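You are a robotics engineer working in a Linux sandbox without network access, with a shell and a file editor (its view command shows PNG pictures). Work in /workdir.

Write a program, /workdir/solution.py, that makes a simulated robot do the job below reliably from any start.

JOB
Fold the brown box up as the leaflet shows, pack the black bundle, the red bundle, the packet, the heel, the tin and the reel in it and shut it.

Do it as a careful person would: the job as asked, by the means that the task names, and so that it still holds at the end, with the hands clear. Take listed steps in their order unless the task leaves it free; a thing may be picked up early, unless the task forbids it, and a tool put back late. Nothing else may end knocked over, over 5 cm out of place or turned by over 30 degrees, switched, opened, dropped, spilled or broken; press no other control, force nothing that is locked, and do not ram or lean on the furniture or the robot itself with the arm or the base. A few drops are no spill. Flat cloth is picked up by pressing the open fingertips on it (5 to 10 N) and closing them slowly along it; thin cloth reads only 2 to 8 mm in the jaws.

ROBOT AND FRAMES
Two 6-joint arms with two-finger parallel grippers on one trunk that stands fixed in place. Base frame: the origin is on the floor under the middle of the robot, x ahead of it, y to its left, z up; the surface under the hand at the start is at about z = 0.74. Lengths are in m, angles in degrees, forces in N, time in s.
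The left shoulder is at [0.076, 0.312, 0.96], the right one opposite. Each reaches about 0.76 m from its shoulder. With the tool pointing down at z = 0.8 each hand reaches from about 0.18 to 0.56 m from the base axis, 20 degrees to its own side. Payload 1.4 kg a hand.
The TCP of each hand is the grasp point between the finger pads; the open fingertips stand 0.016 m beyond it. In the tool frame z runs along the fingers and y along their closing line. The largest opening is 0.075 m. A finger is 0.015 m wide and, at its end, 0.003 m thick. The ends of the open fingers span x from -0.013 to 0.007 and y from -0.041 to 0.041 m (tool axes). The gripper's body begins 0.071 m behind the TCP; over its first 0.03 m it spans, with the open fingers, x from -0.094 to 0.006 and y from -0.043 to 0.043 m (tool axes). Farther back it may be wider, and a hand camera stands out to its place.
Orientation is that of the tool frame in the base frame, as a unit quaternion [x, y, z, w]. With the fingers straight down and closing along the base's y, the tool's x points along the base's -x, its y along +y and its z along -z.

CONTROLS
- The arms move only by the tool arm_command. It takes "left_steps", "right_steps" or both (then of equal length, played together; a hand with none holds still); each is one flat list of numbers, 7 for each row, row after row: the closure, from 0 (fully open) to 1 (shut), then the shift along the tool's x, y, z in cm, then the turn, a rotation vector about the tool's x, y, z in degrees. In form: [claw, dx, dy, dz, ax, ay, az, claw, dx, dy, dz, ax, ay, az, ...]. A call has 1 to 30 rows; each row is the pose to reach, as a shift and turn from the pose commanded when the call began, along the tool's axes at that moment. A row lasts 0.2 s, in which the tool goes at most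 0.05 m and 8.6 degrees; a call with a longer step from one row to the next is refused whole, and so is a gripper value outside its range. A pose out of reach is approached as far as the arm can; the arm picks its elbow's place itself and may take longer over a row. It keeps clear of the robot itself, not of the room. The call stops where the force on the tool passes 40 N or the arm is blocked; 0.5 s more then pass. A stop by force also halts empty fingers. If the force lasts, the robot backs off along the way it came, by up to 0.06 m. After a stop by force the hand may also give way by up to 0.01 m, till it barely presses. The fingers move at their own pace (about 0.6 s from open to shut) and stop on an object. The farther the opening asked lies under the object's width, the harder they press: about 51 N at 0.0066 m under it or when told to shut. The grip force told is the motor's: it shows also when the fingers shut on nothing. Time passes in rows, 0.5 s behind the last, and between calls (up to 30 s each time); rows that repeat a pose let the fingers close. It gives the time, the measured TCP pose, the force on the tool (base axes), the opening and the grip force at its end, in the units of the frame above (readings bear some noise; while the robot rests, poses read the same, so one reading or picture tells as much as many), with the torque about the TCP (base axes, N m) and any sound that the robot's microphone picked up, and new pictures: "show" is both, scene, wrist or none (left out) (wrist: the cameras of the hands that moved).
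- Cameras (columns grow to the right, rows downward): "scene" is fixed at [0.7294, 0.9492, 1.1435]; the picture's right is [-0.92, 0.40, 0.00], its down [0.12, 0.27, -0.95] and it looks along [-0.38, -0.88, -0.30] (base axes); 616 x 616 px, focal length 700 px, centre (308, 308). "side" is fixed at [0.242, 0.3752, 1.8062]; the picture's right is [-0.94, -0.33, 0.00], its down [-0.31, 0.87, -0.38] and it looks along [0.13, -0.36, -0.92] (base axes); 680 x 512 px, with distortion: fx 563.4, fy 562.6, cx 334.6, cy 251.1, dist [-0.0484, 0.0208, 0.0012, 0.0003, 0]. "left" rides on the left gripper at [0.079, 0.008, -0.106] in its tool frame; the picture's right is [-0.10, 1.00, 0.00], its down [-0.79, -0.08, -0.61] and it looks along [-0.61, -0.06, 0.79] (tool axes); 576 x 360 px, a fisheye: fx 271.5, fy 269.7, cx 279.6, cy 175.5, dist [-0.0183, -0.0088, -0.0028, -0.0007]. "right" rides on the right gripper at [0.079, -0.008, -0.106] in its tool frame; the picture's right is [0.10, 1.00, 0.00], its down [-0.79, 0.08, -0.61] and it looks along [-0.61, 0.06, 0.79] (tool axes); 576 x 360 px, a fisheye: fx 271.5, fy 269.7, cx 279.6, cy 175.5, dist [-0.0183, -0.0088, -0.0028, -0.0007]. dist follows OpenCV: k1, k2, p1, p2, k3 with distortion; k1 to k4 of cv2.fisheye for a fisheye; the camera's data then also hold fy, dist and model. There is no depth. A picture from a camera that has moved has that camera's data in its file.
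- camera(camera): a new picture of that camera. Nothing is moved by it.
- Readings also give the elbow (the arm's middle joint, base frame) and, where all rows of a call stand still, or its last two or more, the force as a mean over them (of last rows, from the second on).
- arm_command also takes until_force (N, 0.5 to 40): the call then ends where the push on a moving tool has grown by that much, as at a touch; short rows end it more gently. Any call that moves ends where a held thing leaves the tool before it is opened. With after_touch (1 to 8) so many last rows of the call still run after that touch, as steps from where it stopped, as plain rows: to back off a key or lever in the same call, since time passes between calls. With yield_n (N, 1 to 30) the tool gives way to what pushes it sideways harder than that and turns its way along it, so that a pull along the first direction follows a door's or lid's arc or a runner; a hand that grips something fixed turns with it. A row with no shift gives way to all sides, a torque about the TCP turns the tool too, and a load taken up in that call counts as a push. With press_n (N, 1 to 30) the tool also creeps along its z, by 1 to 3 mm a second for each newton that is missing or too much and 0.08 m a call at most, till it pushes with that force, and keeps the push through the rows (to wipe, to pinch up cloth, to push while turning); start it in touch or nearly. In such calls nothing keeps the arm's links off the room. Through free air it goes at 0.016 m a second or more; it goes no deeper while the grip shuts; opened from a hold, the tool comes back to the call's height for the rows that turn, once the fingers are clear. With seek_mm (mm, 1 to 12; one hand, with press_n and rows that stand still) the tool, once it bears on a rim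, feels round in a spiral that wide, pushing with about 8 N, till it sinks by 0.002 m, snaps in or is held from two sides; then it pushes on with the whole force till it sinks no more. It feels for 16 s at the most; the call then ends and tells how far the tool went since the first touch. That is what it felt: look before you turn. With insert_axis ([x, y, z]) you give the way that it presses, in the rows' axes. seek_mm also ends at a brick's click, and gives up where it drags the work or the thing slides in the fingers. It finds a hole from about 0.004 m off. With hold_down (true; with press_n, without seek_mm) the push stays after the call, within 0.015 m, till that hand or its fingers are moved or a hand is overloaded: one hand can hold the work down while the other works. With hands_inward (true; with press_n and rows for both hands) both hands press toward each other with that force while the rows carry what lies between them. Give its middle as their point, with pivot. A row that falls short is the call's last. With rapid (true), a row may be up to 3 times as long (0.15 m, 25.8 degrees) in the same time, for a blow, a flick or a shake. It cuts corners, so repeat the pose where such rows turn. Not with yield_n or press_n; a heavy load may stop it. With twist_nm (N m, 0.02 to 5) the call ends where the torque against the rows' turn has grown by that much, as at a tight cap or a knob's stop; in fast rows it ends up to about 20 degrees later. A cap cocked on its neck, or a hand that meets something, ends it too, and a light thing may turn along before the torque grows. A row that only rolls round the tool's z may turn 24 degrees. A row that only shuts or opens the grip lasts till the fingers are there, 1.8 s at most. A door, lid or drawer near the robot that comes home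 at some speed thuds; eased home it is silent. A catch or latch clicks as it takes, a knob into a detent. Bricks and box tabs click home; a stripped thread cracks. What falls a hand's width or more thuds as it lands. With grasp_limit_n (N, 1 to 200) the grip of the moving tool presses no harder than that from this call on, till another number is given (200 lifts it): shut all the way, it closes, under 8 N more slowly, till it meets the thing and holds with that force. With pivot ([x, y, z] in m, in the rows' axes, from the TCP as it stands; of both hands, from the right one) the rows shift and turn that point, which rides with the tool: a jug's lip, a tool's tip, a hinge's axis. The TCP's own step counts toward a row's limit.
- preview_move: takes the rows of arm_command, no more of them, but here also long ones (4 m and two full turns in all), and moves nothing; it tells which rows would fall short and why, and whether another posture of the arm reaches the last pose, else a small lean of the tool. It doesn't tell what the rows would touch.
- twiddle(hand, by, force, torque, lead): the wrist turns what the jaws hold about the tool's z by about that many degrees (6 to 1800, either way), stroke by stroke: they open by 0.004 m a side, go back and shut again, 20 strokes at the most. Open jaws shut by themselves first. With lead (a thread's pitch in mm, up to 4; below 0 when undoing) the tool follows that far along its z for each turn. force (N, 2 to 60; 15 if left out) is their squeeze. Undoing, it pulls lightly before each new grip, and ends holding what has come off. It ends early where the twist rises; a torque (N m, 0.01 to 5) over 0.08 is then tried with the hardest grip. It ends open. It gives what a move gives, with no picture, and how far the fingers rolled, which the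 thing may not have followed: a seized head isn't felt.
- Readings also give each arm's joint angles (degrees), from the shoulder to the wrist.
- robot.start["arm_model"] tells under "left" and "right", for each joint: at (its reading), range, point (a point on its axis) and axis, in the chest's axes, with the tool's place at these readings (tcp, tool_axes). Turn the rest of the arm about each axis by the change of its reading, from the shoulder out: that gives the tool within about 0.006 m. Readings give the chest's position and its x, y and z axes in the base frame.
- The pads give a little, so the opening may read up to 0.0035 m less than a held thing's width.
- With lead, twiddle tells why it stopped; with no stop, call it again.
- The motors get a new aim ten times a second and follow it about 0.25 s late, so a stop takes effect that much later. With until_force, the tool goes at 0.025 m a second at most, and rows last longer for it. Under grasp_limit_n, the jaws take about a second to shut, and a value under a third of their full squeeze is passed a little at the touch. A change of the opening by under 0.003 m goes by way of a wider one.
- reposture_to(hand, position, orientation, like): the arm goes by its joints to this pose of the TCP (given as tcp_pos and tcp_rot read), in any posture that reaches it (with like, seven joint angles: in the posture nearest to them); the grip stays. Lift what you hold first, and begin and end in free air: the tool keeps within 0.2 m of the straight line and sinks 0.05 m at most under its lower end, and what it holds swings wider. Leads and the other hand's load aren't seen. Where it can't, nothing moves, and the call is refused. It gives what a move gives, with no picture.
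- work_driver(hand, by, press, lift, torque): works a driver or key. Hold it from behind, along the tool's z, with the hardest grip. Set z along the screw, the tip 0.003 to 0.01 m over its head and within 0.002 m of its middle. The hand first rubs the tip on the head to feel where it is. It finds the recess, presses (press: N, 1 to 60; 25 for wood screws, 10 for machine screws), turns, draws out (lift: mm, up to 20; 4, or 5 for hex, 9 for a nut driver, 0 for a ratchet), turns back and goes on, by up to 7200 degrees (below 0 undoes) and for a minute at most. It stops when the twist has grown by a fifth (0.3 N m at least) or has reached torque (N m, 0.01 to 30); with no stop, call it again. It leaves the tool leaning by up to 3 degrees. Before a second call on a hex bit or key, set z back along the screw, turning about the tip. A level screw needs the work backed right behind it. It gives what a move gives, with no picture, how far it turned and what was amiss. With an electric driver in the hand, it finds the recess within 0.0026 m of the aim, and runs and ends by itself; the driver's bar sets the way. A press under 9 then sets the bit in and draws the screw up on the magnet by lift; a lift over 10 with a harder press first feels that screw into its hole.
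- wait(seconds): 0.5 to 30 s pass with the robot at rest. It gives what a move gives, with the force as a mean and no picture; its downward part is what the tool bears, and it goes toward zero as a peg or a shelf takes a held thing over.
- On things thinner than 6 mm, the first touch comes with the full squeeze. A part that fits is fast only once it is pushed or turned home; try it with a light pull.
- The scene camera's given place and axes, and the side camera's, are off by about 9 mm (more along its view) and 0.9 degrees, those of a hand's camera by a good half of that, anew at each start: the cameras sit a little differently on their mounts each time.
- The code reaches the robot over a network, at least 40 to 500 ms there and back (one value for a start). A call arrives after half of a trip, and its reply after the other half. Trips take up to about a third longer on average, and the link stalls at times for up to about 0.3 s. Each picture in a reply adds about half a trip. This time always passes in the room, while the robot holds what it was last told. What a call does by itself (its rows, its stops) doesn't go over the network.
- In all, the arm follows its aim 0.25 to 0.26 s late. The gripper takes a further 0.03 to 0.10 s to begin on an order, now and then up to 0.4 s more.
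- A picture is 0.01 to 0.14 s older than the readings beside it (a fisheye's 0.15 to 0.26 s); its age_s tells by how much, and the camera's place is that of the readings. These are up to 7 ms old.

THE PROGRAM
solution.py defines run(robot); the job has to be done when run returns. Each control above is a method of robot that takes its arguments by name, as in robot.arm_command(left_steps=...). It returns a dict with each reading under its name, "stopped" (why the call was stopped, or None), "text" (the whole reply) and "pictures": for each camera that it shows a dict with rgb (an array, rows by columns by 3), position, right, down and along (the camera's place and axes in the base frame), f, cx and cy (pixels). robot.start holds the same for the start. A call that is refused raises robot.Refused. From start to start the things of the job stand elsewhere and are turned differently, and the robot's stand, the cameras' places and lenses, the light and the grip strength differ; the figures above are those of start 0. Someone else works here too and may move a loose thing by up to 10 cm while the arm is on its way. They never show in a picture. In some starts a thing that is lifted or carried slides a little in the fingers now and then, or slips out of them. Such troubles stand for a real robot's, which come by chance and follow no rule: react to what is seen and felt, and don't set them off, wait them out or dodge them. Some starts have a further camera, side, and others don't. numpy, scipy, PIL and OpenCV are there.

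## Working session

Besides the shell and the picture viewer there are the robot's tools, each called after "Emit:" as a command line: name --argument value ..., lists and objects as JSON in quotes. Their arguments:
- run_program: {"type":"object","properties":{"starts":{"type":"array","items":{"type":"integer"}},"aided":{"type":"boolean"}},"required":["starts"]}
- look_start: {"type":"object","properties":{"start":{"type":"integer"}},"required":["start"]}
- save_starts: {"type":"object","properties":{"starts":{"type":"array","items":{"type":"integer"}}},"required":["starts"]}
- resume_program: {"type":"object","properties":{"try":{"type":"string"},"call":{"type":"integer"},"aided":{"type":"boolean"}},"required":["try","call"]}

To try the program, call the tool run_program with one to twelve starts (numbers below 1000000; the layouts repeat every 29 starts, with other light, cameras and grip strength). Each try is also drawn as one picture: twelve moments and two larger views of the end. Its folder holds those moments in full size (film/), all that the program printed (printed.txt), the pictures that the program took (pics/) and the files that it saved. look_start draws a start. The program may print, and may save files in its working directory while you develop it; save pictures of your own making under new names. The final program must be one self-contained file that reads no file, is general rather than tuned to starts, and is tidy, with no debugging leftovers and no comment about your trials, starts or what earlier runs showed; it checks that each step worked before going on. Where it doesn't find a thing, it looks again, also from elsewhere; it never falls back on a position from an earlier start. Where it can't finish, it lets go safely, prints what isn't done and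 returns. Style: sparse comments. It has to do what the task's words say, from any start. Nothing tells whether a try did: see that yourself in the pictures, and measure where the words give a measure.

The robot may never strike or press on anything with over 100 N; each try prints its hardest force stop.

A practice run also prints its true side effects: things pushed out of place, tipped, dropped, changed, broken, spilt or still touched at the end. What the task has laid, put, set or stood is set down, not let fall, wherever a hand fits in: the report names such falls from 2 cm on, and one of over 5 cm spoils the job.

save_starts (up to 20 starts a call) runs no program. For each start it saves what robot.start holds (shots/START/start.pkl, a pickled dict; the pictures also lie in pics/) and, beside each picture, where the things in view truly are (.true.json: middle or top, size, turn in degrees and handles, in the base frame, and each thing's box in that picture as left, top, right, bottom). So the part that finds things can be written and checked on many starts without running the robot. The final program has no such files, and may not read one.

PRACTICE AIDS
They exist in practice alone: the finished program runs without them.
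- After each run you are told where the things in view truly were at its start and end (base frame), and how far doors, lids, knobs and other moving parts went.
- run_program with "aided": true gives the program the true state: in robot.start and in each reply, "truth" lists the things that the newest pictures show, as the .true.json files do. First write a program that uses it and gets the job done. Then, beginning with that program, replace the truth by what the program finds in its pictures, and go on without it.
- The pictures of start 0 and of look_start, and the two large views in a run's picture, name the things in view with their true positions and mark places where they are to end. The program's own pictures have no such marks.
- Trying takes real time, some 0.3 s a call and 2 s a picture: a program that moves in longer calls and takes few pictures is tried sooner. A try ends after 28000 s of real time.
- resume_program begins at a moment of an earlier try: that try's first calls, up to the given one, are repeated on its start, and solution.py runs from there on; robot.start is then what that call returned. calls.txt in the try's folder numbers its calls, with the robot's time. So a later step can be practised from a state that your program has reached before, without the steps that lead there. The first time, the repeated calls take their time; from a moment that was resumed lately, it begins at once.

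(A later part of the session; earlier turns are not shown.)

```bash
cd /workdir && wc -l src/*.py && cat src/i_pack.py
```

```text
   129 src/a_geometry.py
   119 src/b_camera.py
   287 src/c_arms.py
    58 src/d_box.py
   226 src/e_track.py
   188 src/f_things.py
   208 src/g_moves.py
   382 src/h_fold.py
   463 src/i_pack.py
   243 src/j_job.py
  2303 total


# ---- moving the things and the blank

GRASP = np.array([-1.0, 0.0, 14.5])
SLOTS = {name: pose([x, y, 3], rot(Z, toward)) for name, x, y, toward in (
    ("packet", -22, 70, 180), ("black bundle", 5, 17, 180), ("reel", 36, 72, 90),
    ("red bundle", 5, -36, 180), ("tin", 30, -71, -90), ("heel", -29, -67, -90))}
SNUG = 23                                               # the red bundle is slid this far left, to make room for the rest
TOO_TALL = 45
TRUNK = 175                                             # x of the trunk's front
# Rectangles of the box frame that the blank and the low grippers need: x from and to, half width.
BLANK = [(-183, 300, 102), (280, 320, 92), (-136, 134, 157), (100, 262, 145)]
FOLDED = [(-96, 250, 124)]
INSIDE = [(-62, 70, 95)]
NEEDED = [(-140, 150, 160), (-140, -100, 180), (-15, 55, 242), (70, 150, 180)]
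NEEDED_BY_TALL = [(-165, -105, 318), (-165, -25, 250), (-15, 105, 275)]


def beyond(rectangles, P):
    """How far points lie outside all of these rectangles; below zero inside."""
    x0, x1, half = np.array(rectangles, float).T
    d = np.stack([np.maximum(x0 - P[..., :1], P[..., :1] - x1), np.abs(P[..., 1:2]) - half])
    return (np.linalg.norm(np.maximum(d, 0), axis=0) + np.minimum(d.max(0), 0)).min(-1)


class Packer(Folder):
    def __init__(self, robot):
        super().__init__(robot)
        self.things, self.loose = dict(THINGS), list(SLOTS)
        self.places, self.packed = {}, {}               # poses of the loose things; of the packed ones in the box frame
        self.missed = {}                                # where a thing was seen from afar but not from close by
        self.middle = self.edge = None

    def on_the_table(self, P, spare=0):
        x, y = P[..., 0], P[..., 1]
        return (x > TRUNK) & (x < self.edge + 620) & (np.abs(y - self.middle) < TABLE_HALF + spare)

    def mask_box(self, picture):
        """Marks what the raised parts of the box hide as not to be seen."""
        for panel, F in frames(self.angles).items():
            outline = np.array(PANELS[panel][3])
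            P = apply(self.box @ F, prism(between(np.r_[outline, outline[:1]], 8), [MID]))
            if P[:, 2].max() > TABLE + 40:
                P[:, 2] = np.maximum(P[:, 2], TABLE + 28)
                cv2.fillPoly(picture.free, [np.int32(picture.project(P))], 0)

    def locate(self, names, pictures, least=0.5, enough=0.5, near=None):
        """Notes where things lie. Other ways of lying are tried till one fits well `enough`; with zero, none are."""
        def allowed(p):
            return self.on_the_table(p, 110) if near is None else np.linalg.norm(p - near) < 130

        for picture in pictures:
            self.mask_box(picture)
        for name in names:
            looks = LOOKS[name] if enough else [self.things[name]]
            if found := find_thing(looks, pictures, allowed, self.on_the_table, least, enough):
                self.places[name], self.things[name] = found

    def find(self, names, pictures=()):
        """Finds things, looking from more and more places, at last down into the box."""
        self.places.update(dict.fromkeys(names))
        self.locate(names, pictures)
        for poses in (SURVEY[1:], SEARCH + SURVEY):
            lost = [name for name in names if self.places[name] is None]
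            if lost:
                self.park()
                self.locate(lost, self.survey(poses))
        for hand in HANDS:
            unsure = [name for name in names if self.places[name] is None or self.in_box(name) and self.hand_for(name) == hand]
            if unsure and self.walled():
                over = pose(self.box[:3, 3] - on_table(0, 0)[:3, 3]) @ self.over_table(hand, 30, 25, 150, 12, 0, 165)
                self.travel(hand, self.eased(hand, over), 75, height=170)
                self.locate(unsure, [self.picture(hand)], 0.35, 0.8)
                self.park(hand)

    def glance(self, hand, name, enough=0.8):
        """Looks for a thing near its last place, if need be also from the side, and for its neighbours."""
        T, last, self.places[name] = self.places[name], self.places[name][:3, 3], None
        for aside in (False, True):
            if aside:
                self.go(hand, Step(self.eased(hand, pose([10, 45 * SIDE[hand], 15]) @ self.hands[hand].goal), pace=20))
            pictures = [self.picture(hand)]
            self.locate([n for n in self.loose if n != name and self.hand_for(n) == hand], pictures, 0.6, 0, last)
            self.locate([name], pictures, 0.35, enough, last)
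            if self.places[name] is not None:
                return True
        if np.linalg.norm(self.missed.pop(name, 0) - last) < 25:
            self.places[name] = T
        else:
            self.missed[name] = last
        return self.places[name] is not None

    def walled(self):
        return self.angles["front"] > 70

    def in_box(self, name):
        T = self.places[name]
        return T is not None and self.walled() and (np.abs(apply(inv(self.box), T[:3, 3])[:2]) < [76, 103]).all()

    def by_the_walls(self, name):
        return self.walled() and beyond(FOLDED, apply(inv(self.box), self.places[name][:3, 3])) < 15

    def stowed(self, name, slack=4):
        """Whether a thing lies low in the box, clear of the lid's flaps and of the places for the things still to come."""
        if not self.in_box(name) or self.things[name].height > TOO_TALL:
            return False
        P = apply(inv(self.box) @ self.places[name], self.things[name].body)
        taken = [depth_in(THINGS[n].outline, apply(inv(SLOTS[n]), P)) for n in self.loose if n != name]
        return np.max([beyond(INSIDE, P), *taken]) < slack

    def hand_for(self, name):
        y = 0 if self.places[name] is None else self.places[name][1, 3] - self.box[1, 3]
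        return "left" if (y if abs(y) > 110 else SLOTS[name][1, 3]) > 0 else "right"

    def radius(self, hand, P):
        return np.linalg.norm((P - self.hands[hand].arm.points[0])[..., :2], axis=-1)

    def room(self, name, P, overlap=16):
        """How far points keep from the other things and from the box. The blank may be overlapped."""
        places = self.places | {n: self.box @ T for n, T in self.packed.items()}
        others = [-depth_in(self.things[n].outline, apply(inv(T), P)) for n, T in places.items()
                  if n != name and T is not None]
        Q = apply(inv(self.box), P)
        box = beyond(FOLDED, Q) + 4 if self.walled() else beyond(BLANK, Q) + overlap
        return np.min(others + [-beyond(INSIDE, Q) if self.in_box(name) else box, P[..., 0] - TRUNK - 8], 0)

    def grasp(self, hand, name, T):
        """For a thing at T: the room that the jaws have, below zero if it can't be gripped, and the tool's heading."""
        thing, p = self.things[name], T[:3, 3]
        toward = heading(self.hands[hand].arm.points[0] - p)
        headings = [toward + wrap(heading(T[:3, 0]) - toward, 180)] if thing.period else \
            180 - SIDE[hand] * np.array([20, 45, 70, 0, 90, -25])
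        overlap = np.inf if max(self.angles.values()) < 20 else 16
        options = [(min(10, self.room(name, apply(pose(p, rot(Z, a)), thing.jaws), overlap).min()), a) for a in headings
                   if p[0] > np.interp(abs(wrap(a - 180)), [0, 30, 60, 90, 105], [292, 286, 254, 246, 266])
                   and 190 < self.radius(hand, p) < 478]
        return max(options, key=lambda option: option[0], default=(-20, None))

    def in_reach(self, hand, name):
        return self.places[name] is not None and self.grasp(hand, name, self.places[name])[0] > 0

    def remoteness(self, name):
        hand, T = self.hand_for(name), self.places[name]
        return np.inf if T is None else self.radius(hand, T[:3, 3]) + 1000 * (not self.in_reach(hand, name))

    def lane(self, name, shift):
        return apply(self.places[name], self.things[name].body) + np.linspace(0.2, 1, 17)[:, None, None] * shift

    def drag_goal(self, hand, name):
        """The shift that brings a thing past its neighbours to where it can be gripped."""
        T = self.places[name]
        goals = np.array([(x, self.middle + y, TABLE) for x in range(270, 540, 12) for y in range(-294, 295, 12)])
        goals = goals[(self.radius(hand, goals) < 456) & (self.room(name, goals) > 20) & (goals[:, 0] > self.edge + 40)]

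        def merit(goal):
            shift = goal - T[:3, 3]
            room = self.room(name, self.lane(name, shift))
            grip = min(self.grasp(hand, name, pose(shift + x * X) @ T)[0] for x in (-15, 0))
            return (min(room.min(), 20) + 0.3 * min(room[-1].min(), 35) + 2 * grip - 0.06 * np.linalg.norm(shift)
                    + min(TABLE_HALF - 45 - abs(goal[1] - self.middle), 0))

        if not len(goals):
            raise Failed(f"there is no room to move the {name}")
        return max(goals[np.argsort(np.linalg.norm(goals - T[:3, 3], axis=1))[:250]], key=merit) - T[:3, 3]

    def fingertip(self, hand, tip):
        """The pose for pressing on a point. It leans only about the closing line, which keeps the pads lowest."""
        out, far = unit((tip - self.hands[hand].arm.points[0]) * [1, 1, 0]), self.radius(hand, tip)
        tilt = np.interp(far, [460, 555, 600, 640, 690], [0, 20, 30, 40, 50])
        tilt -= np.interp(tip[0] - TRUNK, [25, 65, 95, 155], [30, 15, 15, 0])
        beyond_middle = min(7 * ramp(far, 560, 660), 699 - far - (tip[2] - TABLE - 20) / 3)
        return tool(tip + out * beyond_middle, rot(np.cross(out, Z), tilt) @ -Z, -out)

    def drag(self, hand, name):
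        """Draws a thing into reach: between the jaws if it fits them as it lies, else under the shut fingers."""
        H, top, clear = self.hands[hand], THINGS[name].height, 35 * self.by_the_walls(name)

        def across():
            T = self.places[name]
            side = self.fingertip(hand, T[:3, 3])[:3, 1]
            extent = (apply(T, self.things[name].body) - T[:3, 3]) @ side
            return T[:3, 3] + side * (extent.min() + extent.max()) / 2, side, np.ptp(extent)

        def at(lift, shift=0.0):
            return self.fingertip(hand, across()[0] + Z * (top + lift) + shift)

        self.travel(hand, at(35 + clear), 75, height=130)
        for _ in range(2):
            before = self.places[name], self.things[name]
            if not self.glance(hand, name):
                return
            moved = apart(before[0], self.places[name])[0] > 15 or before[1] is not self.things[name]
            if moved and self.in_reach(hand, name) or self.stowed(name):
                return
            self.go(hand, Step(at(20 + max(clear, self.things[name].height - top)), pace=12))
            if not moved:
                break
        (middle, side, width), shift, done = across(), self.drag_goal(hand, name), 1
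        jaws = middle + oblong(24, width + 18) @ [np.cross(side, Z), side]
        if width < 63 and self.room(name, jaws).min() > -2:
            T = at(2 - top)
            shift *= min(1, 90 / np.linalg.norm(shift)) if T[2, 2] > -0.77 else 1     # the camera is low when leaning far
            self.go(hand, Step(None, min(75, width + 24), rows=2), Step(T, pace=6), Step(T, push=-2 * Z, rows=2))
            T = pose(Z * (H.T[2, 3] - T[2, 3] + 5)) @ T
            self.go(hand, Step(T, rows=2), Step(None, 0, rows=6), squeeze=25)
            self.check_grip(hand, 15, 70)
            self.go(hand, Step(pose(7 * Z) @ T, pace=4), Step(pose(shift + 7 * Z) @ T, pace=10),
                    Step(pose(shift) @ T, pace=4))
            self.attempt(hand, Step(H.T, rows=2), Step(None, min(75, H.gap + 20), rows=4), squeeze=200)
        else:
            self.go(hand, Step(None, 0, rows=4), Step(at(0), pace=5), Step(at(-1), push=-5 * Z, rows=2))
            top = max(top, H.tip[2] - TABLE - 6)
            for done in np.linspace(0, 1, int(np.linalg.norm(shift) / 45) + 2):
                self.go(hand, Step(at(-1, done * shift), push=1.5 * min(1, 9 * done) * unit(shift) - 5 * Z, pace=10))
                if H.tip[2] < TABLE + top - 10:
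                    break
        self.places[name] = pose(shift) @ self.places[name] if done == 1 else None
        self.let_up(hand, 55 + clear)

    def topple(self, hand, name):
        """Lays a thing flat that is gripped standing on its edge: tips it toward the free side and lets it sink."""
        H, foot = self.hands[hand], self.places[name][:3, 3]

        def tipped(way, deg):
            return pose(0.12 * deg * Z) @ about(foot + 11 * way, np.cross(Z, way), deg) @ H.goal

        def free(way):
            p = foot + 45 * way
            return min(self.room(name, p), TABLE_HALF - abs(p[1] - self.middle), p[0] - self.edge - 20,
                       10 * H.arm.solve(tipped(way, 36))[1])

        way = max(H.goal[:3, 1], -H.goal[:3, 1], key=free)
        self.go(hand, *[Step(tipped(way, deg), pace=6) for deg in (12, 24, 36)])
        self.go(hand, Step(None, H.gap + 8, rows=3), Step(H.goal @ pose(-60 * Z), pace=8), squeeze=200)
        self.places[name] = pose(35 * way) @ self.places[name]

    def holds(self, hand):
        return self.hands[hand].gap > 18 and self.hands[hand].squeeze > 10

    def pick(self, hand, name, over):
        """Grips a thing and lifts it by `over`; gives how high the fingertips are when it stands. If the grip fails or
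        turns slack, the thing is put back and the answer is None."""
        H, width, boxed = self.hands[hand], THINGS[name].width, self.in_box(name)
        toward, hover = self.grasp(hand, name, self.places[name])[1], 55 + 35 * self.by_the_walls(name)

        def at(z):
            return tool(self.places[name][:3, 3] + z * Z, -Z, rot(Z, toward) @ X, GRASP)

        self.travel(hand, at(hover), min(75, width + 28), height=130)
        for _ in range(4):
            before = at(hover)
            if not self.glance(hand, name) or not self.in_reach(hand, name) or self.stowed(name):
                return None
            room, toward = self.grasp(hand, name, self.places[name])
            opening = min(75, self.things[name].width + 12 + 1.6 * room)
            self.go(hand, Step(at(hover), opening, pace=20))
            shift, turn = apart(before, at(hover))
            if shift < 8 and turn < 12:
                break
        self.go(hand, Step(at(2), pace=10), Step(at(0), push=-2 * Z, rows=2))
        felt = H.tip[2] - TABLE
        if felt < 12 + 18 * boxed:
            self.go(hand, Step(at(felt + 4), rows=2), Step(None, 0, rows=6), squeeze=35)
            height = H.tip[2] - TABLE - felt
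            if self.things[name].height > TOO_TALL:
                self.things[name] = THINGS[name]
            if width > TOO_TALL and 15 < H.gap < width - 15:
                self.topple(hand, name)
                return self.let_up(hand, 50)
            lifted = all(self.holds(hand) and self.attempt(hand, Step(at(felt + 4 + z), pace=9)) for z in (18, 40, over))
            if lifted and self.holds(hand):
                return height
            if H.gap > 18:
                self.attempt(hand, Step(at(felt + 4), pace=12))
            self.attempt(hand, Step(None, opening, rows=3), squeeze=200)
        self.let_up(hand, 50)
        return None

    def set_down(self, hand, name, target, height, over, slide):
        """Carries the held thing `over` mm above the table to target(hand), feels for a place where it stands, and
        slides it `slide` mm to the box's left."""
        H, goal, last = self.hands[hand], target(hand), (0, 0)

        def at(z, x=0, y=0):
            return tool(goal[:3, 3] + self.box[:3, :3] @ [x, y, height + z], -Z, goal[:3, 0], GRASP)

        self.travel(hand, at(over - 15), height=over + height + GRASP[2], pace=10)
        if self.walled() and self.holds(hand):
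            self.look(near=True)
            goal = target(hand)
        outward = 8 * np.sign(apply(inv(self.box), goal[:3, 3])[1])
        for x, y in ((0, 0), (0, outward), (0, -outward), (8, 0), (-8, 0), (0, 0)):
            self.check_grip(hand, 18, 65)
            clear = max(34, H.tip[2] - goal[2, 3] - height + 8)
            self.go(hand, Step(at(clear, *last), pace=8), Step(at(clear, x, y), pace=8), Step(at(28, x, y), pace=8),
                    Step(at(1, x, y), pace=5), Step(at(0, x, y), push=-1.5 * Z, rows=2))
            last = x, y
            if H.tip[2] < goal[2, 3] + height + 9 or not self.holds(hand):
                break
        if slide and self.holds(hand):
            self.go(hand, Step(at(4, x, y), rows=2), Step(at(4, x, slide), pace=4),
                    Step(at(0, x, slide), push=-1.5 * Z, rows=2))
        self.check_grip(hand, 18, 65)
        top = H.tip[2] - TABLE - height + self.things[name].height
        self.attempt(hand, Step(H.T), Step(None, H.gap + 9, rows=3), squeeze=200)
        self.let_up(hand, over - 10)
        if top > 54:
            raise Failed(f"the {name} stands on something")
        return goal

    def bring(self, name, target, over=48, slide=0):
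        """Sets a thing down at target(hand), its foot there and the tool's x along that x; gives the hand or None."""
        for _ in range(8):
            try:
                if self.places[name] is None:
                    self.find([name])
                if self.places[name] is None or self.stowed(name):
                    break
                hand = self.hand_for(name)
                self.park(OTHER[hand])
                if self.by_the_walls(name):
                    self.look()
                if not self.in_reach(hand, name):
                    self.drag(hand, name)
                elif (height := self.pick(hand, name, over)) is not None:
                    self.places[name] = self.set_down(hand, name, target, height, over, slide)
                    return hand
            except Failed:
                self.recover()
                self.look()
                self.places[name] = None
        return None

    def recover(self):
        """Takes the load off both hands, sets down what they carry, opens them and draws them back."""
        for hand, H in self.hands.items():
            self.attempt(hand, Step(H.T, rows=2))
        for hand, H in self.hands.items():
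            for _ in range(30 * (H.claw > 0.9 and H.gap > 15)):
                if not self.attempt(hand, Step(pose(-6 * Z) @ H.goal, pace=3)) or H.T[2, 3] > H.goal[2, 3] + 6:
                    break
            if H.tip[2] < TABLE + 200 or H.claw > 0.9 and H.gap > 1:
                self.attempt(hand, Step(None, min(75, H.gap + 16) * (H.gap > 1), rows=3), squeeze=200)
                self.attempt(hand, Step(self.eased(hand, H.goal @ pose(-50 * Z)), pace=12))
        self.park()

    def at_home(self, within=(15, 5)):
        return np.less(apart(self.box, self.home), within).all()

    def hindrance(self, name, P, margin):
        """How deep outlines P reach into the room that sliding the blank home and folding it take."""
        needed = beyond(NEEDED + NEEDED_BY_TALL * (self.things[name].height > 25), apply(inv(self.home), P)).min(-1)
        swept = np.min([beyond(BLANK, apply(inv(blend(self.box, self.home, t)), P)).min(-1)
                        for t in np.linspace(0, 1, 6)], 0)
        near_edge = np.interp(P[..., 0].mean(-1) - self.edge, [100, 200], [1, 1 if self.at_home() else 0.08])
        return np.maximum(margin - needed, 0) + near_edge * np.maximum(margin - swept, 0)

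    def set_aside(self, name, cost):
        """Moves a thing that is in the way to where it is least so."""
        hand, thing = self.hand_for(name), self.things[name]
        rim = thing.body * [1, 1, 0]
        now = 0 if self.places[name] is None or self.in_box(name) else cost(name, apply(self.places[name], rim), 0)
        if now < 5:
            return
        spots = np.array([on_table(x, y, yaw) for x in np.arange(max(self.edge + 25, 260), 560, 10)
                          for y in self.middle + SIDE[hand] * np.arange(90, TABLE_HALF - 17, 7)
                          for yaw in (180 - 70 * SIDE[hand], 180)[:1 + (x > 298)]])
        P = np.array([apply(T, rim) for T in spots])
        jaws = np.array([apply(T, thing.jaws) for T in spots])
        room = np.minimum(self.room(name, P).min(1), self.room(name, jaws).min(1) + 5)
        reach = self.radius(hand, spots[:, :3, 3])
        free = (room > 22) & (reach > 205) & (reach < 465)
        far = np.abs(spots[:, :2, 3] - self.places[name][:2, 3]).sum(1)
        total = cost(name, P, 5) + 0.1 * np.maximum(45 - room, 0) + 0.005 * far
        total += 0.1 * np.maximum(np.abs(spots[:, 1, 3] - self.middle) - TABLE_HALF + 50, 0) + 1e3 * ~free
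        if total.min() < now:
            self.bring(name, lambda hand: spots[total.argmin()])

    def make_way(self, hand, name):
        """Clears the way along which a thing is to be drawn into reach."""
        lane = KDTree(self.lane(name, self.drag_goal(hand, name))[..., :2].reshape(-1, 2))
        for other in self.loose:
            if self.hand_for(other) == hand and self.in_reach(hand, other):
                self.set_aside(other, lambda _, P, margin: np.maximum(20 + 3 * margin - lane.query(P[..., :2])[0].min(-1), 0))

    def slide_blank(self):
        """Slides the flat blank home under the fingertips. The hand with the longer way presses harder."""
        def at(hand, box, z=0):
            return self.fingertip(hand, apply(box, MIRROR[hand] * [104, 131, z]))

        for hand in HANDS:
            self.travel(hand, at(hand, self.box, 40), 0)
        for _ in range(6):
            self.look()
            if self.at_home((7, 2)):
                break
            first = flat(self.box)
            ways = {h: apart(at(h, first), at(h, self.home))[0] for h in HANDS}
            longest = max(ways.values())
            stretch = min(longest, 90)
            path = [blend(first, self.home, t) for t in np.linspace(0, stretch / longest, int(stretch / 12) + 2)[1:]]
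            pushes = {h: -max(3, 11 * ways[h] / longest) * Z for h in HANDS}
            self.rig.move(**{h: [Step(at(h, first, 25), pace=12), Step(at(h, first, 1), pace=6),
                                 Step(at(h, first), push=pushes[h], rows=2)] for h in HANDS})
            for _ in range(4):
                self.rig.move(**{h: [Step(at(h, B), push=pushes[h]) for B in path] for h in HANDS})
                short = {h: (apply(at(h, path[-1]), TIP) - H.tip) * [1, 1, 0] for h, H in self.hands.items()}
                if max(map(np.linalg.norm, short.values())) < 3:
                    break
                for h, v in short.items():
                    pushes[h][:2] = np.clip(pushes[h] + 0.9 * v / self.hands[h].give(unit(v)), -7, 7)[:2]
                path = path[-1:] * 2
            self.box = path[-1]
            self.rig.move(**{h: [Step(push=-3 * Z, rows=2), Step(at(h, self.box, 40), pace=10)] for h in HANDS})

    def tidy(self, pictures=()):
        """Finds the loose things and sets aside those that are in the way."""
        self.find(self.loose, pictures)
        seen = [name for name in self.loose if self.places[name] is not None]
        for name in sorted(seen, key=lambda n: self.places[n][0, 3]):
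            self.set_aside(name, self.hindrance)
        self.park()
        self.look()

    def prepare(self):
        """Brings the blank square in front of the robot, and the things out of its way."""
        pictures = self.calibrate()
        self.edge = apply(self.box, [(-181, 100, 0), (-181, -100, 0), (-135, 145, 0), (-135, -145, 0)])[:, 0].min()
        self.middle = table_middle(pictures, apply(self.box, 70 * X)[1])
        self.home = on_table(np.clip(self.edge + 95, 355, 362), np.clip(self.middle, -30, 30))
        for _ in range(6):
            self.tidy(pictures)
            if self.at_home():
                return
            try:
                self.slide_blank()
            except Failed:
                self.recover()
            pictures = self.survey(SURVEY[1:])
            self.look()
        raise Failed("the blank could not be put in place")

    def tick_off(self, name):
        self.loose.remove(name)
        self.packed[name], self.places[name] = inv(self.box) @ self.places[name], None

    def pack(self, name):
        """Sets a thing in its place in the box, and again if it is then seen somewhere else."""
        hand, slide = self.hand_for(name), SNUG * (name == "red bundle")
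        if self.places[name] is not None and not self.in_box(name) and not self.in_reach(hand, name):
            self.make_way(hand, name)
        for _ in range(3):
            hand = self.bring(name, lambda hand: self.frame(hand) @ SLOTS[name], 80, slide)
            if not hand:
                break
            self.look()
            if not self.glance(hand, name, 0):
                self.places[name] = self.box @ pose(slide * Y) @ SLOTS[name]
            if self.stowed(name, 12):
                break
        if self.stowed(name, 12):
            self.tick_off(name)
```

```bash
cd /workdir && cat src/j_job.py && cat t/x7.py && cat mk.sh && cat t/ed.py
```

```text
# ---- shutting the lid, and the job as a whole

LID_LEANS = leans((48, -8, 52, 180), (90, -10, 45, 180), (115, -6, 44, 170), (150, -8, 32, 110), (180, -5, 25, 100))


class Job(Packer):
    def __init__(self, robot):
        super().__init__(robot)
        self.load = dict.fromkeys(HANDS, 0.0)
        self.left_to_do = ["fold the box", "pack the things", "shut the lid"]

    def follow(self, **legs):
        """One short move of each hand named. A hand that falls short along its way leans harder the next time."""
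        for hand, (_, _, bounds, _) in legs.items():
            self.load[hand] = np.clip(self.load[hand], *bounds)
        try:
            self.rig.move(**{h: [Step(T, 0, way * self.load[h] + drag, pace=8, rows=2)]
                             for h, (T, way, _, drag) in legs.items()})
        except Stopped:
            self.load = {h: load / 2 for h, load in self.load.items()}
            return
        for hand, (T, way, bounds, _) in legs.items():
            H = self.hands[hand]
            self.load[hand] = np.clip(self.load[hand] + 0.7 * ((apply(T, TIP) - H.tip) @ way) / H.give(way), *bounds)

    def on_lid(self, back, lid, bounds=(0, 6), drag=1.0, away=0.0):
        """The left fingers push near the lid's crease, so that the back wall rises before the lid comes down."""
        spot = [np.interp(back + lid, [40, 100, 130], values) for values in ([200, 190, 173], [80, 55, 45])]
        T, normal = self.against("left", "lid", dict(back=back, lid=lid), spot, *LID_LEANS(back + lid), away)
        return T, normal, bounds, np.cross(normal, self.box[:3, 1]) * drag

    def in_front(self, x, z, most=7.0, y=-38, forward=21):
        return self.at("right", [x, y, z], *lean(forward, 15, 90)), self.box[:3, 0], (0, most), 0 * Z

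    def on_flap(self, swing, flap, out=32.0, away=0.0):
        """The right fingertips `out` mm from the flap's crease. They push toward the lid's crease, so the lid stays up."""
        back = np.clip(self.angles["back"], 82, 90)
        T = self.against("right", "flap", dict(back=back, lid=swing - back, flap=flap), (277 + out, -38),
                         *lean(29, 15, 90), away)[0]
        return T, unit(apply(self.frame("right"), [80, 38, 55]) - apply(T, TIP)), (0, 0 if away else 7), 0 * Z

    def swing(self):
        """How far the lid has turned from lying open; 180 when it is shut."""
        return self.angles["back"] + self.angles["lid"]

    def lower_lid(self):
        """Pushes the lid over till the wings are inside, with the right fingers before the box as a stop."""
        back, lid = self.angles["back"], self.angles["lid"]
        self.travel("right", self.in_front(-98, 85)[0], 0)
        self.travel("left", self.on_lid(back, lid, away=12)[0] @ pose(-58 * Z), 0, height=150)
        self.aim()
        self.rig.move(left=[Step(self.on_lid(back, lid, away=12)[0], pace=12)],
                      right=[Step(self.in_front(-92, 35)[0], pace=12)])
        self.load.update(left=0.5, right=0.0)
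        keys = [(60, max(lid, 20) + 5, 0), (90, max(lid + 10, 33), 0), (93, 50, 0.5), (94, 57, 1)]
        keys = [(back, lid, 0)] + [key for key in keys[:-1] if key[0] + key[1] > back + lid + 8] + keys[-1:]
        for back, lid, drag in between(keys, 4):
            self.follow(left=self.on_lid(back, lid, drag=drag), right=self.in_front(-84, 35))
        for x, z in ((-104, 45), (-108, 104)):
            self.follow(left=self.on_lid(90, 59), right=self.in_front(x, z, 0))
        self.expect(3, dict(back=88))
        self.expect(8, dict(lid=63))

    def bend_flap(self):
        """Bends the flap till it will clear the front wall; how far from its crease the fingertips are, or None."""
        self.aim(scan=["flap"])
        for i in range(6):
            swing = self.swing()
            if not 138 < swing < 165:
                raise Failed("the lid is not where the flap can be tucked")
            self.follow(left=self.on_lid(90, 60), right=self.on_flap(swing, self.angles["flap"], away=8))
            self.aim()
            if i and abs(self.swing() - swing) < 2 and swing > 149.5:
                break
        swing, first, load = self.swing(), self.angles["flap"], self.load["left"]
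        for t in (0, 0.25, 0.5, 0.75, 1, 1):
            self.follow(left=self.on_lid(90, swing - 90, (load + 1.5 * t, 8)),
                        right=self.on_flap(swing - t, first + (108 - first) * t))
        self.expect(4, dict(back=89, lid=swing - 89))
        self.expect(3, dict(flap=102))
        self.aim()
        along, _, across = apply(inv(frames(self.angles)["lid"]), MIRROR["right"] * self.where("right")) - 277 * X
        if along < 3 and 15 < across < 40 and self.swing() < 162:
            return np.hypot(along, across)
        for x in (-80, -108):
            self.follow(left=self.on_lid(90, 59, (0, load)), right=self.in_front(x, 104, 0))
        self.expect(15, dict(flap=78))

    def tuck_flap(self):
        """Lowers the lid and goes down with its flap behind the front wall."""
        self.stand(self.loading("right"), (15, 6))
        self.lower_lid()
        out = self.bend_flap() or self.bend_flap() or self.bend_flap()
        if not out:
            raise Failed("the flap could not be bent")
        bounds, last = (self.load["left"], 10), 180 - np.degrees(np.arcsin((out + 1) / 148.7))
        for swing in np.linspace(self.swing(), last, 8)[1:]:
            self.follow(left=self.on_lid(90, swing - 89, bounds), right=self.on_flap(swing, 110, out))
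        self.follow(left=self.on_lid(90, last - 87, bounds), right=self.on_flap(last + 1, 110, out))
        for lid, x, z in ((82, -80, 56), (86, -100, 88), (89, -100, 88)):
            self.follow(left=self.on_lid(90, lid, bounds, 1.5), right=self.in_front(x, z, 0))
        self.expect(3, dict(back=89))
        self.expect(8, dict(lid=86))
        self.expect(1, dict(flap=90))
        self.aim()

    def press_lid(self, low):
        """Presses the lid's front edge down to this height, and gives it time to spring back."""
        self.travel("right", self.in_front(-56, 88)[0], 0, height=90)
        self.load["right"] = 0
        for z in (68, 56, low, low, low):
            self.follow(right=(self.in_front(-56, z)[0], -Z, (0, 12), 0 * Z))
        self.park("left")
        self.rig.wait(20)
        self.let_up("right", 60)
        self.rig.wait(20)
        self.expect(5, dict(back=89, lid=91))

    def ensure(self, what, done, act, *hinges):
        """Repeats an action till the pictures show that it has worked."""
        for again in range(4):
            if done():
                return
            try:
                if again and self.loose:
                    self.tidy()
                act()
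            except Failed:
                self.recover()
                self.expect(25, {n: self.angles[n] for n in hinges})
            self.park()
            self.look(scan=hinges)
        if not done():
            raise Failed(what)

    def stand(self, target, within=(12, 5)):
        """Slides the box to a place, by the best hold that it offers."""
        def slide():
            raised = [hand for hand in HANDS if self.angles[hand + " side"] > 55]
            if not raised:
                return self.slide_blank()
            hand = max(raised, key=lambda h: min(apply(B, MIRROR[h] * [-76, 200, 0])[0] for B in (self.box, target)))
            self.park(OTHER[hand])
            if self.latched() and apply(self.box, MIRROR[hand] * [-76, 130, 0])[0] > 240:
                self.take_front(hand, 31)
            else:
                self.take_wall(hand)
            self.shift_box(hand, target)
            self.let_go(hand, 40)

        self.ensure("the box could not be moved", lambda: np.less(apart(self.box, target), within).all(), slide)

    def latched(self):
        return self.rig.clicks >= 2 and self.walled()

    def fold_side(self, hand):
        def act():
            self.stand(self.home, (22, 7))
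            self.side_up(hand)

        self.ensure(f"the {hand} side is not up", lambda: self.angles[hand + " side"] > 68, act, hand + " side")

    def fold_ears(self):
        for hand in HANDS[::-1]:
            def act():
                self.stand(self.home, (22, 7))
                self.ears_in(hand)

            self.ensure(f"the {hand} ears are not in", lambda: not self.ears_out(hand), act,
                        *(f"{hand} {which} ear" for which in self.ears_out(hand)))

    def fold_flap(self):
        self.ensure("the flap is not in", lambda: self.angles["flap"] > 55, self.flap_in, "back", "lid", "flap")

    def fold(self):
        def front():
            self.fold_ears()
            self.stand(self.home, (22, 7))
            self.front_up()

        def wing(hand):
            self.fold_ears()
            self.wing_in(hand)

        for hand in HANDS:
            self.fold_side(hand)
        self.fold_ears()
        self.ensure("the front wall is not locked", self.latched, front, "front")
        self.expect(1, dict(front=90, top=82, inner=98))
        for hand in HANDS[::-1]:
            self.ensure(f"the {hand} wing is not in", lambda: self.angles[hand + " wing"] > 80, lambda: wing(hand),
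                        "back", "lid", hand + " wing")
        self.fold_flap()

    def fill(self):
        """Packs from left to right. Of one side's things the near ones go first, as the far ones are drawn past them."""
        for slack in (12, 20, 40):
            for hand in HANDS:
                own = [name for name in self.loose if SLOTS[name][1, 3] * SIDE[hand] > 0]
                while own:
                    self.stand(self.loading(hand), (25, 10))
                    own.sort(key=lambda name: (name != "red bundle", self.remoteness(name)))
                    self.pack(own.pop(0))
                self.park()
            self.look()
            self.find(self.loose, self.survey(SURVEY[1:]) if self.loose else ())
            for name in [name for name in self.loose if self.stowed(name, slack)]:
                self.tick_off(name)
            if not self.loose:
                return
        if any(T is not None for T in self.places.values()):
            raise Failed(f"these are not in the box: {', '.join(self.loose)}")

    def close(self):
        heights = iter((50, 45, 44, 44))

        def shut():
            if self.swing() < 168:
                self.expect(15, dict(flap=72))
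                self.look(scan=["flap"])
                self.fold_flap()
                self.tuck_flap()
            if self.swing() >= 168:
                self.press_lid(next(heights))

        self.ensure("the lid does not stay shut", lambda: self.swing() > 177.5 and self.match > 0.8, shut, "back", "lid")


def run(robot):
    job = Job(robot)
    try:
        job.prepare()
        for stage in (job.fold, job.fill, job.close):
            stage()
            job.left_to_do.pop(0)
        print(f"The box is shut, but I lost sight of: {', '.join(job.loose)}." if job.loose else
              "The box is folded, packed and shut.")
    except Exception as problem:
        print(f"Stopped, because {problem}. Not done: {', '.join(job.left_to_do)}.")
        with suppress(Failed):
            job.recover()
# practice only: lets two things go in mid carry, to exercise the recovery
DROPS={}
_g4=Worker.go
def _go4(s,h,*st,**k):
    f=sys._getframe(1)
    if f.f_code.co_name=='travel' and sys._getframe(2).f_code.co_name=='set_down' and len(st)==3 and sys._getframe(2).f_locals['over']>70:
        n=sys._getframe(2).f_locals['name']
        if DROPS.get(n)=='edge':
            DROPS.pop(n);Hd=s.hands[h];g=Hd.gap;out=rot(Z,-30)@X;C=np.array([(x,s.middle-y,TABLE+52) for x in range(440,541,10) for y in range(150,260,10)]);q=C[(np.minimum(s.room(n,C),70)-.03*C[:,0]).argmax()]
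            M=tool(q,rot(np.cross(out,Z),72)@-Z,np.cross(out,Z),np.array([0,0,6.]))
            _go(s,h,st[0],Step(pose(70*Z)@M,pace=25,swing=True),Step(M,pace=10),Step(None,g+7,rows=3),Step(M@pose(-50*Z),pace=25),Step(pose(80*Z)@M@pose(-50*Z),0,pace=25,rows=4));print('  DROPPED on edge',n,D['calls']);return
        if n in DROPS:
            t=DROPS.pop(n);M=blend(st[0].T,st[1].T,t);g=s.hands[h].gap
            _go(s,h,st[0],Step(M,pace=40,swing=True),Step(None,g+8,rows=2),Step(st[1].T,g+8,pace=40,swing=True),Step(None,g+8,rows=2),Step(st[2].T,0,pace=10,rows=5));print('  DROPPED',n,'%.2f'%t,D['calls']);return
    _go(s,h,*st,**k)
Worker.go=_go4
def _where(s,n):
    t=tru(n);B=true_box({u['name']:u for u in D['reply'].get('truth',[])})
    T=s.places.get(n)
    return f"{n} look {([THINGS[n]]+[t for t in FALLEN if t.name==n]).index(s.things[n])} seen {None if T is None else (apply(inv(s.box),T[:3,3])[:2].round(),round(heading((inv(s.box)@T)[:3,0])))} true {t and B is not None and (apply(inv(B),np.array(t['centre'])*1000).round(),round(wrap(t['yaw']-heading(B[:3,0]))),t['tilt'])}".replace('array','')
_gl3=Packer.glance
def _gl4(s,h,n,*a):
    r=_gl3(s,h,n,*a);print('   glance',D['calls'],sys._getframe(1).f_code.co_name,_where(s,n),'stowed',r and s.stowed(n),'room',r and round(s.grasp(h,n,s.places[n])[0]));return r
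Packer.glance=_gl4
_fi=Packer.find
def _fi2(s,names,*a):
    _fi(s,names,*a)
    if len(names)<6:
        for n in names: print('   find',D['calls'],_where(s,n),'stowed',s.stowed(n))
Packer.find=_fi2
trace(Packer,'make_way',keys=())
MAXREC=12
def run(robot):
    g=np.random.default_rng(int(1e4*sum(robot.start['left_tcp_pos'])))
    DROPS[str(g.choice(list(SLOTS)))]=g.uniform(.1,.9)
    print('drops',DROPS);stages(Job(robot))
#!/bin/bash
cd /workdir; cat src/*.py t/dbg.py "$@" > solution.py; python3 -c "import ast;ast.parse(open('/workdir/solution.py').read())"
def sub(path, a, b, n=1):
    path='/workdir/'+path;s=open(path).read(); assert s.count(a)>=1,(path,a); open(path,'w').write(s.replace(a,b) if n==0 else s.replace(a,b,n))
def cut(path, a, b, new):
    path='/workdir/'+path;s=open(path).read(); i=s.index(a); j=s.index(b,i) if b else len(s); open(path,'w').write(s[:i]+new+s[j:])
G,H,I,J='src/g_moves.py','src/h_fold.py','src/i_pack.py','src/j_job.py'
```

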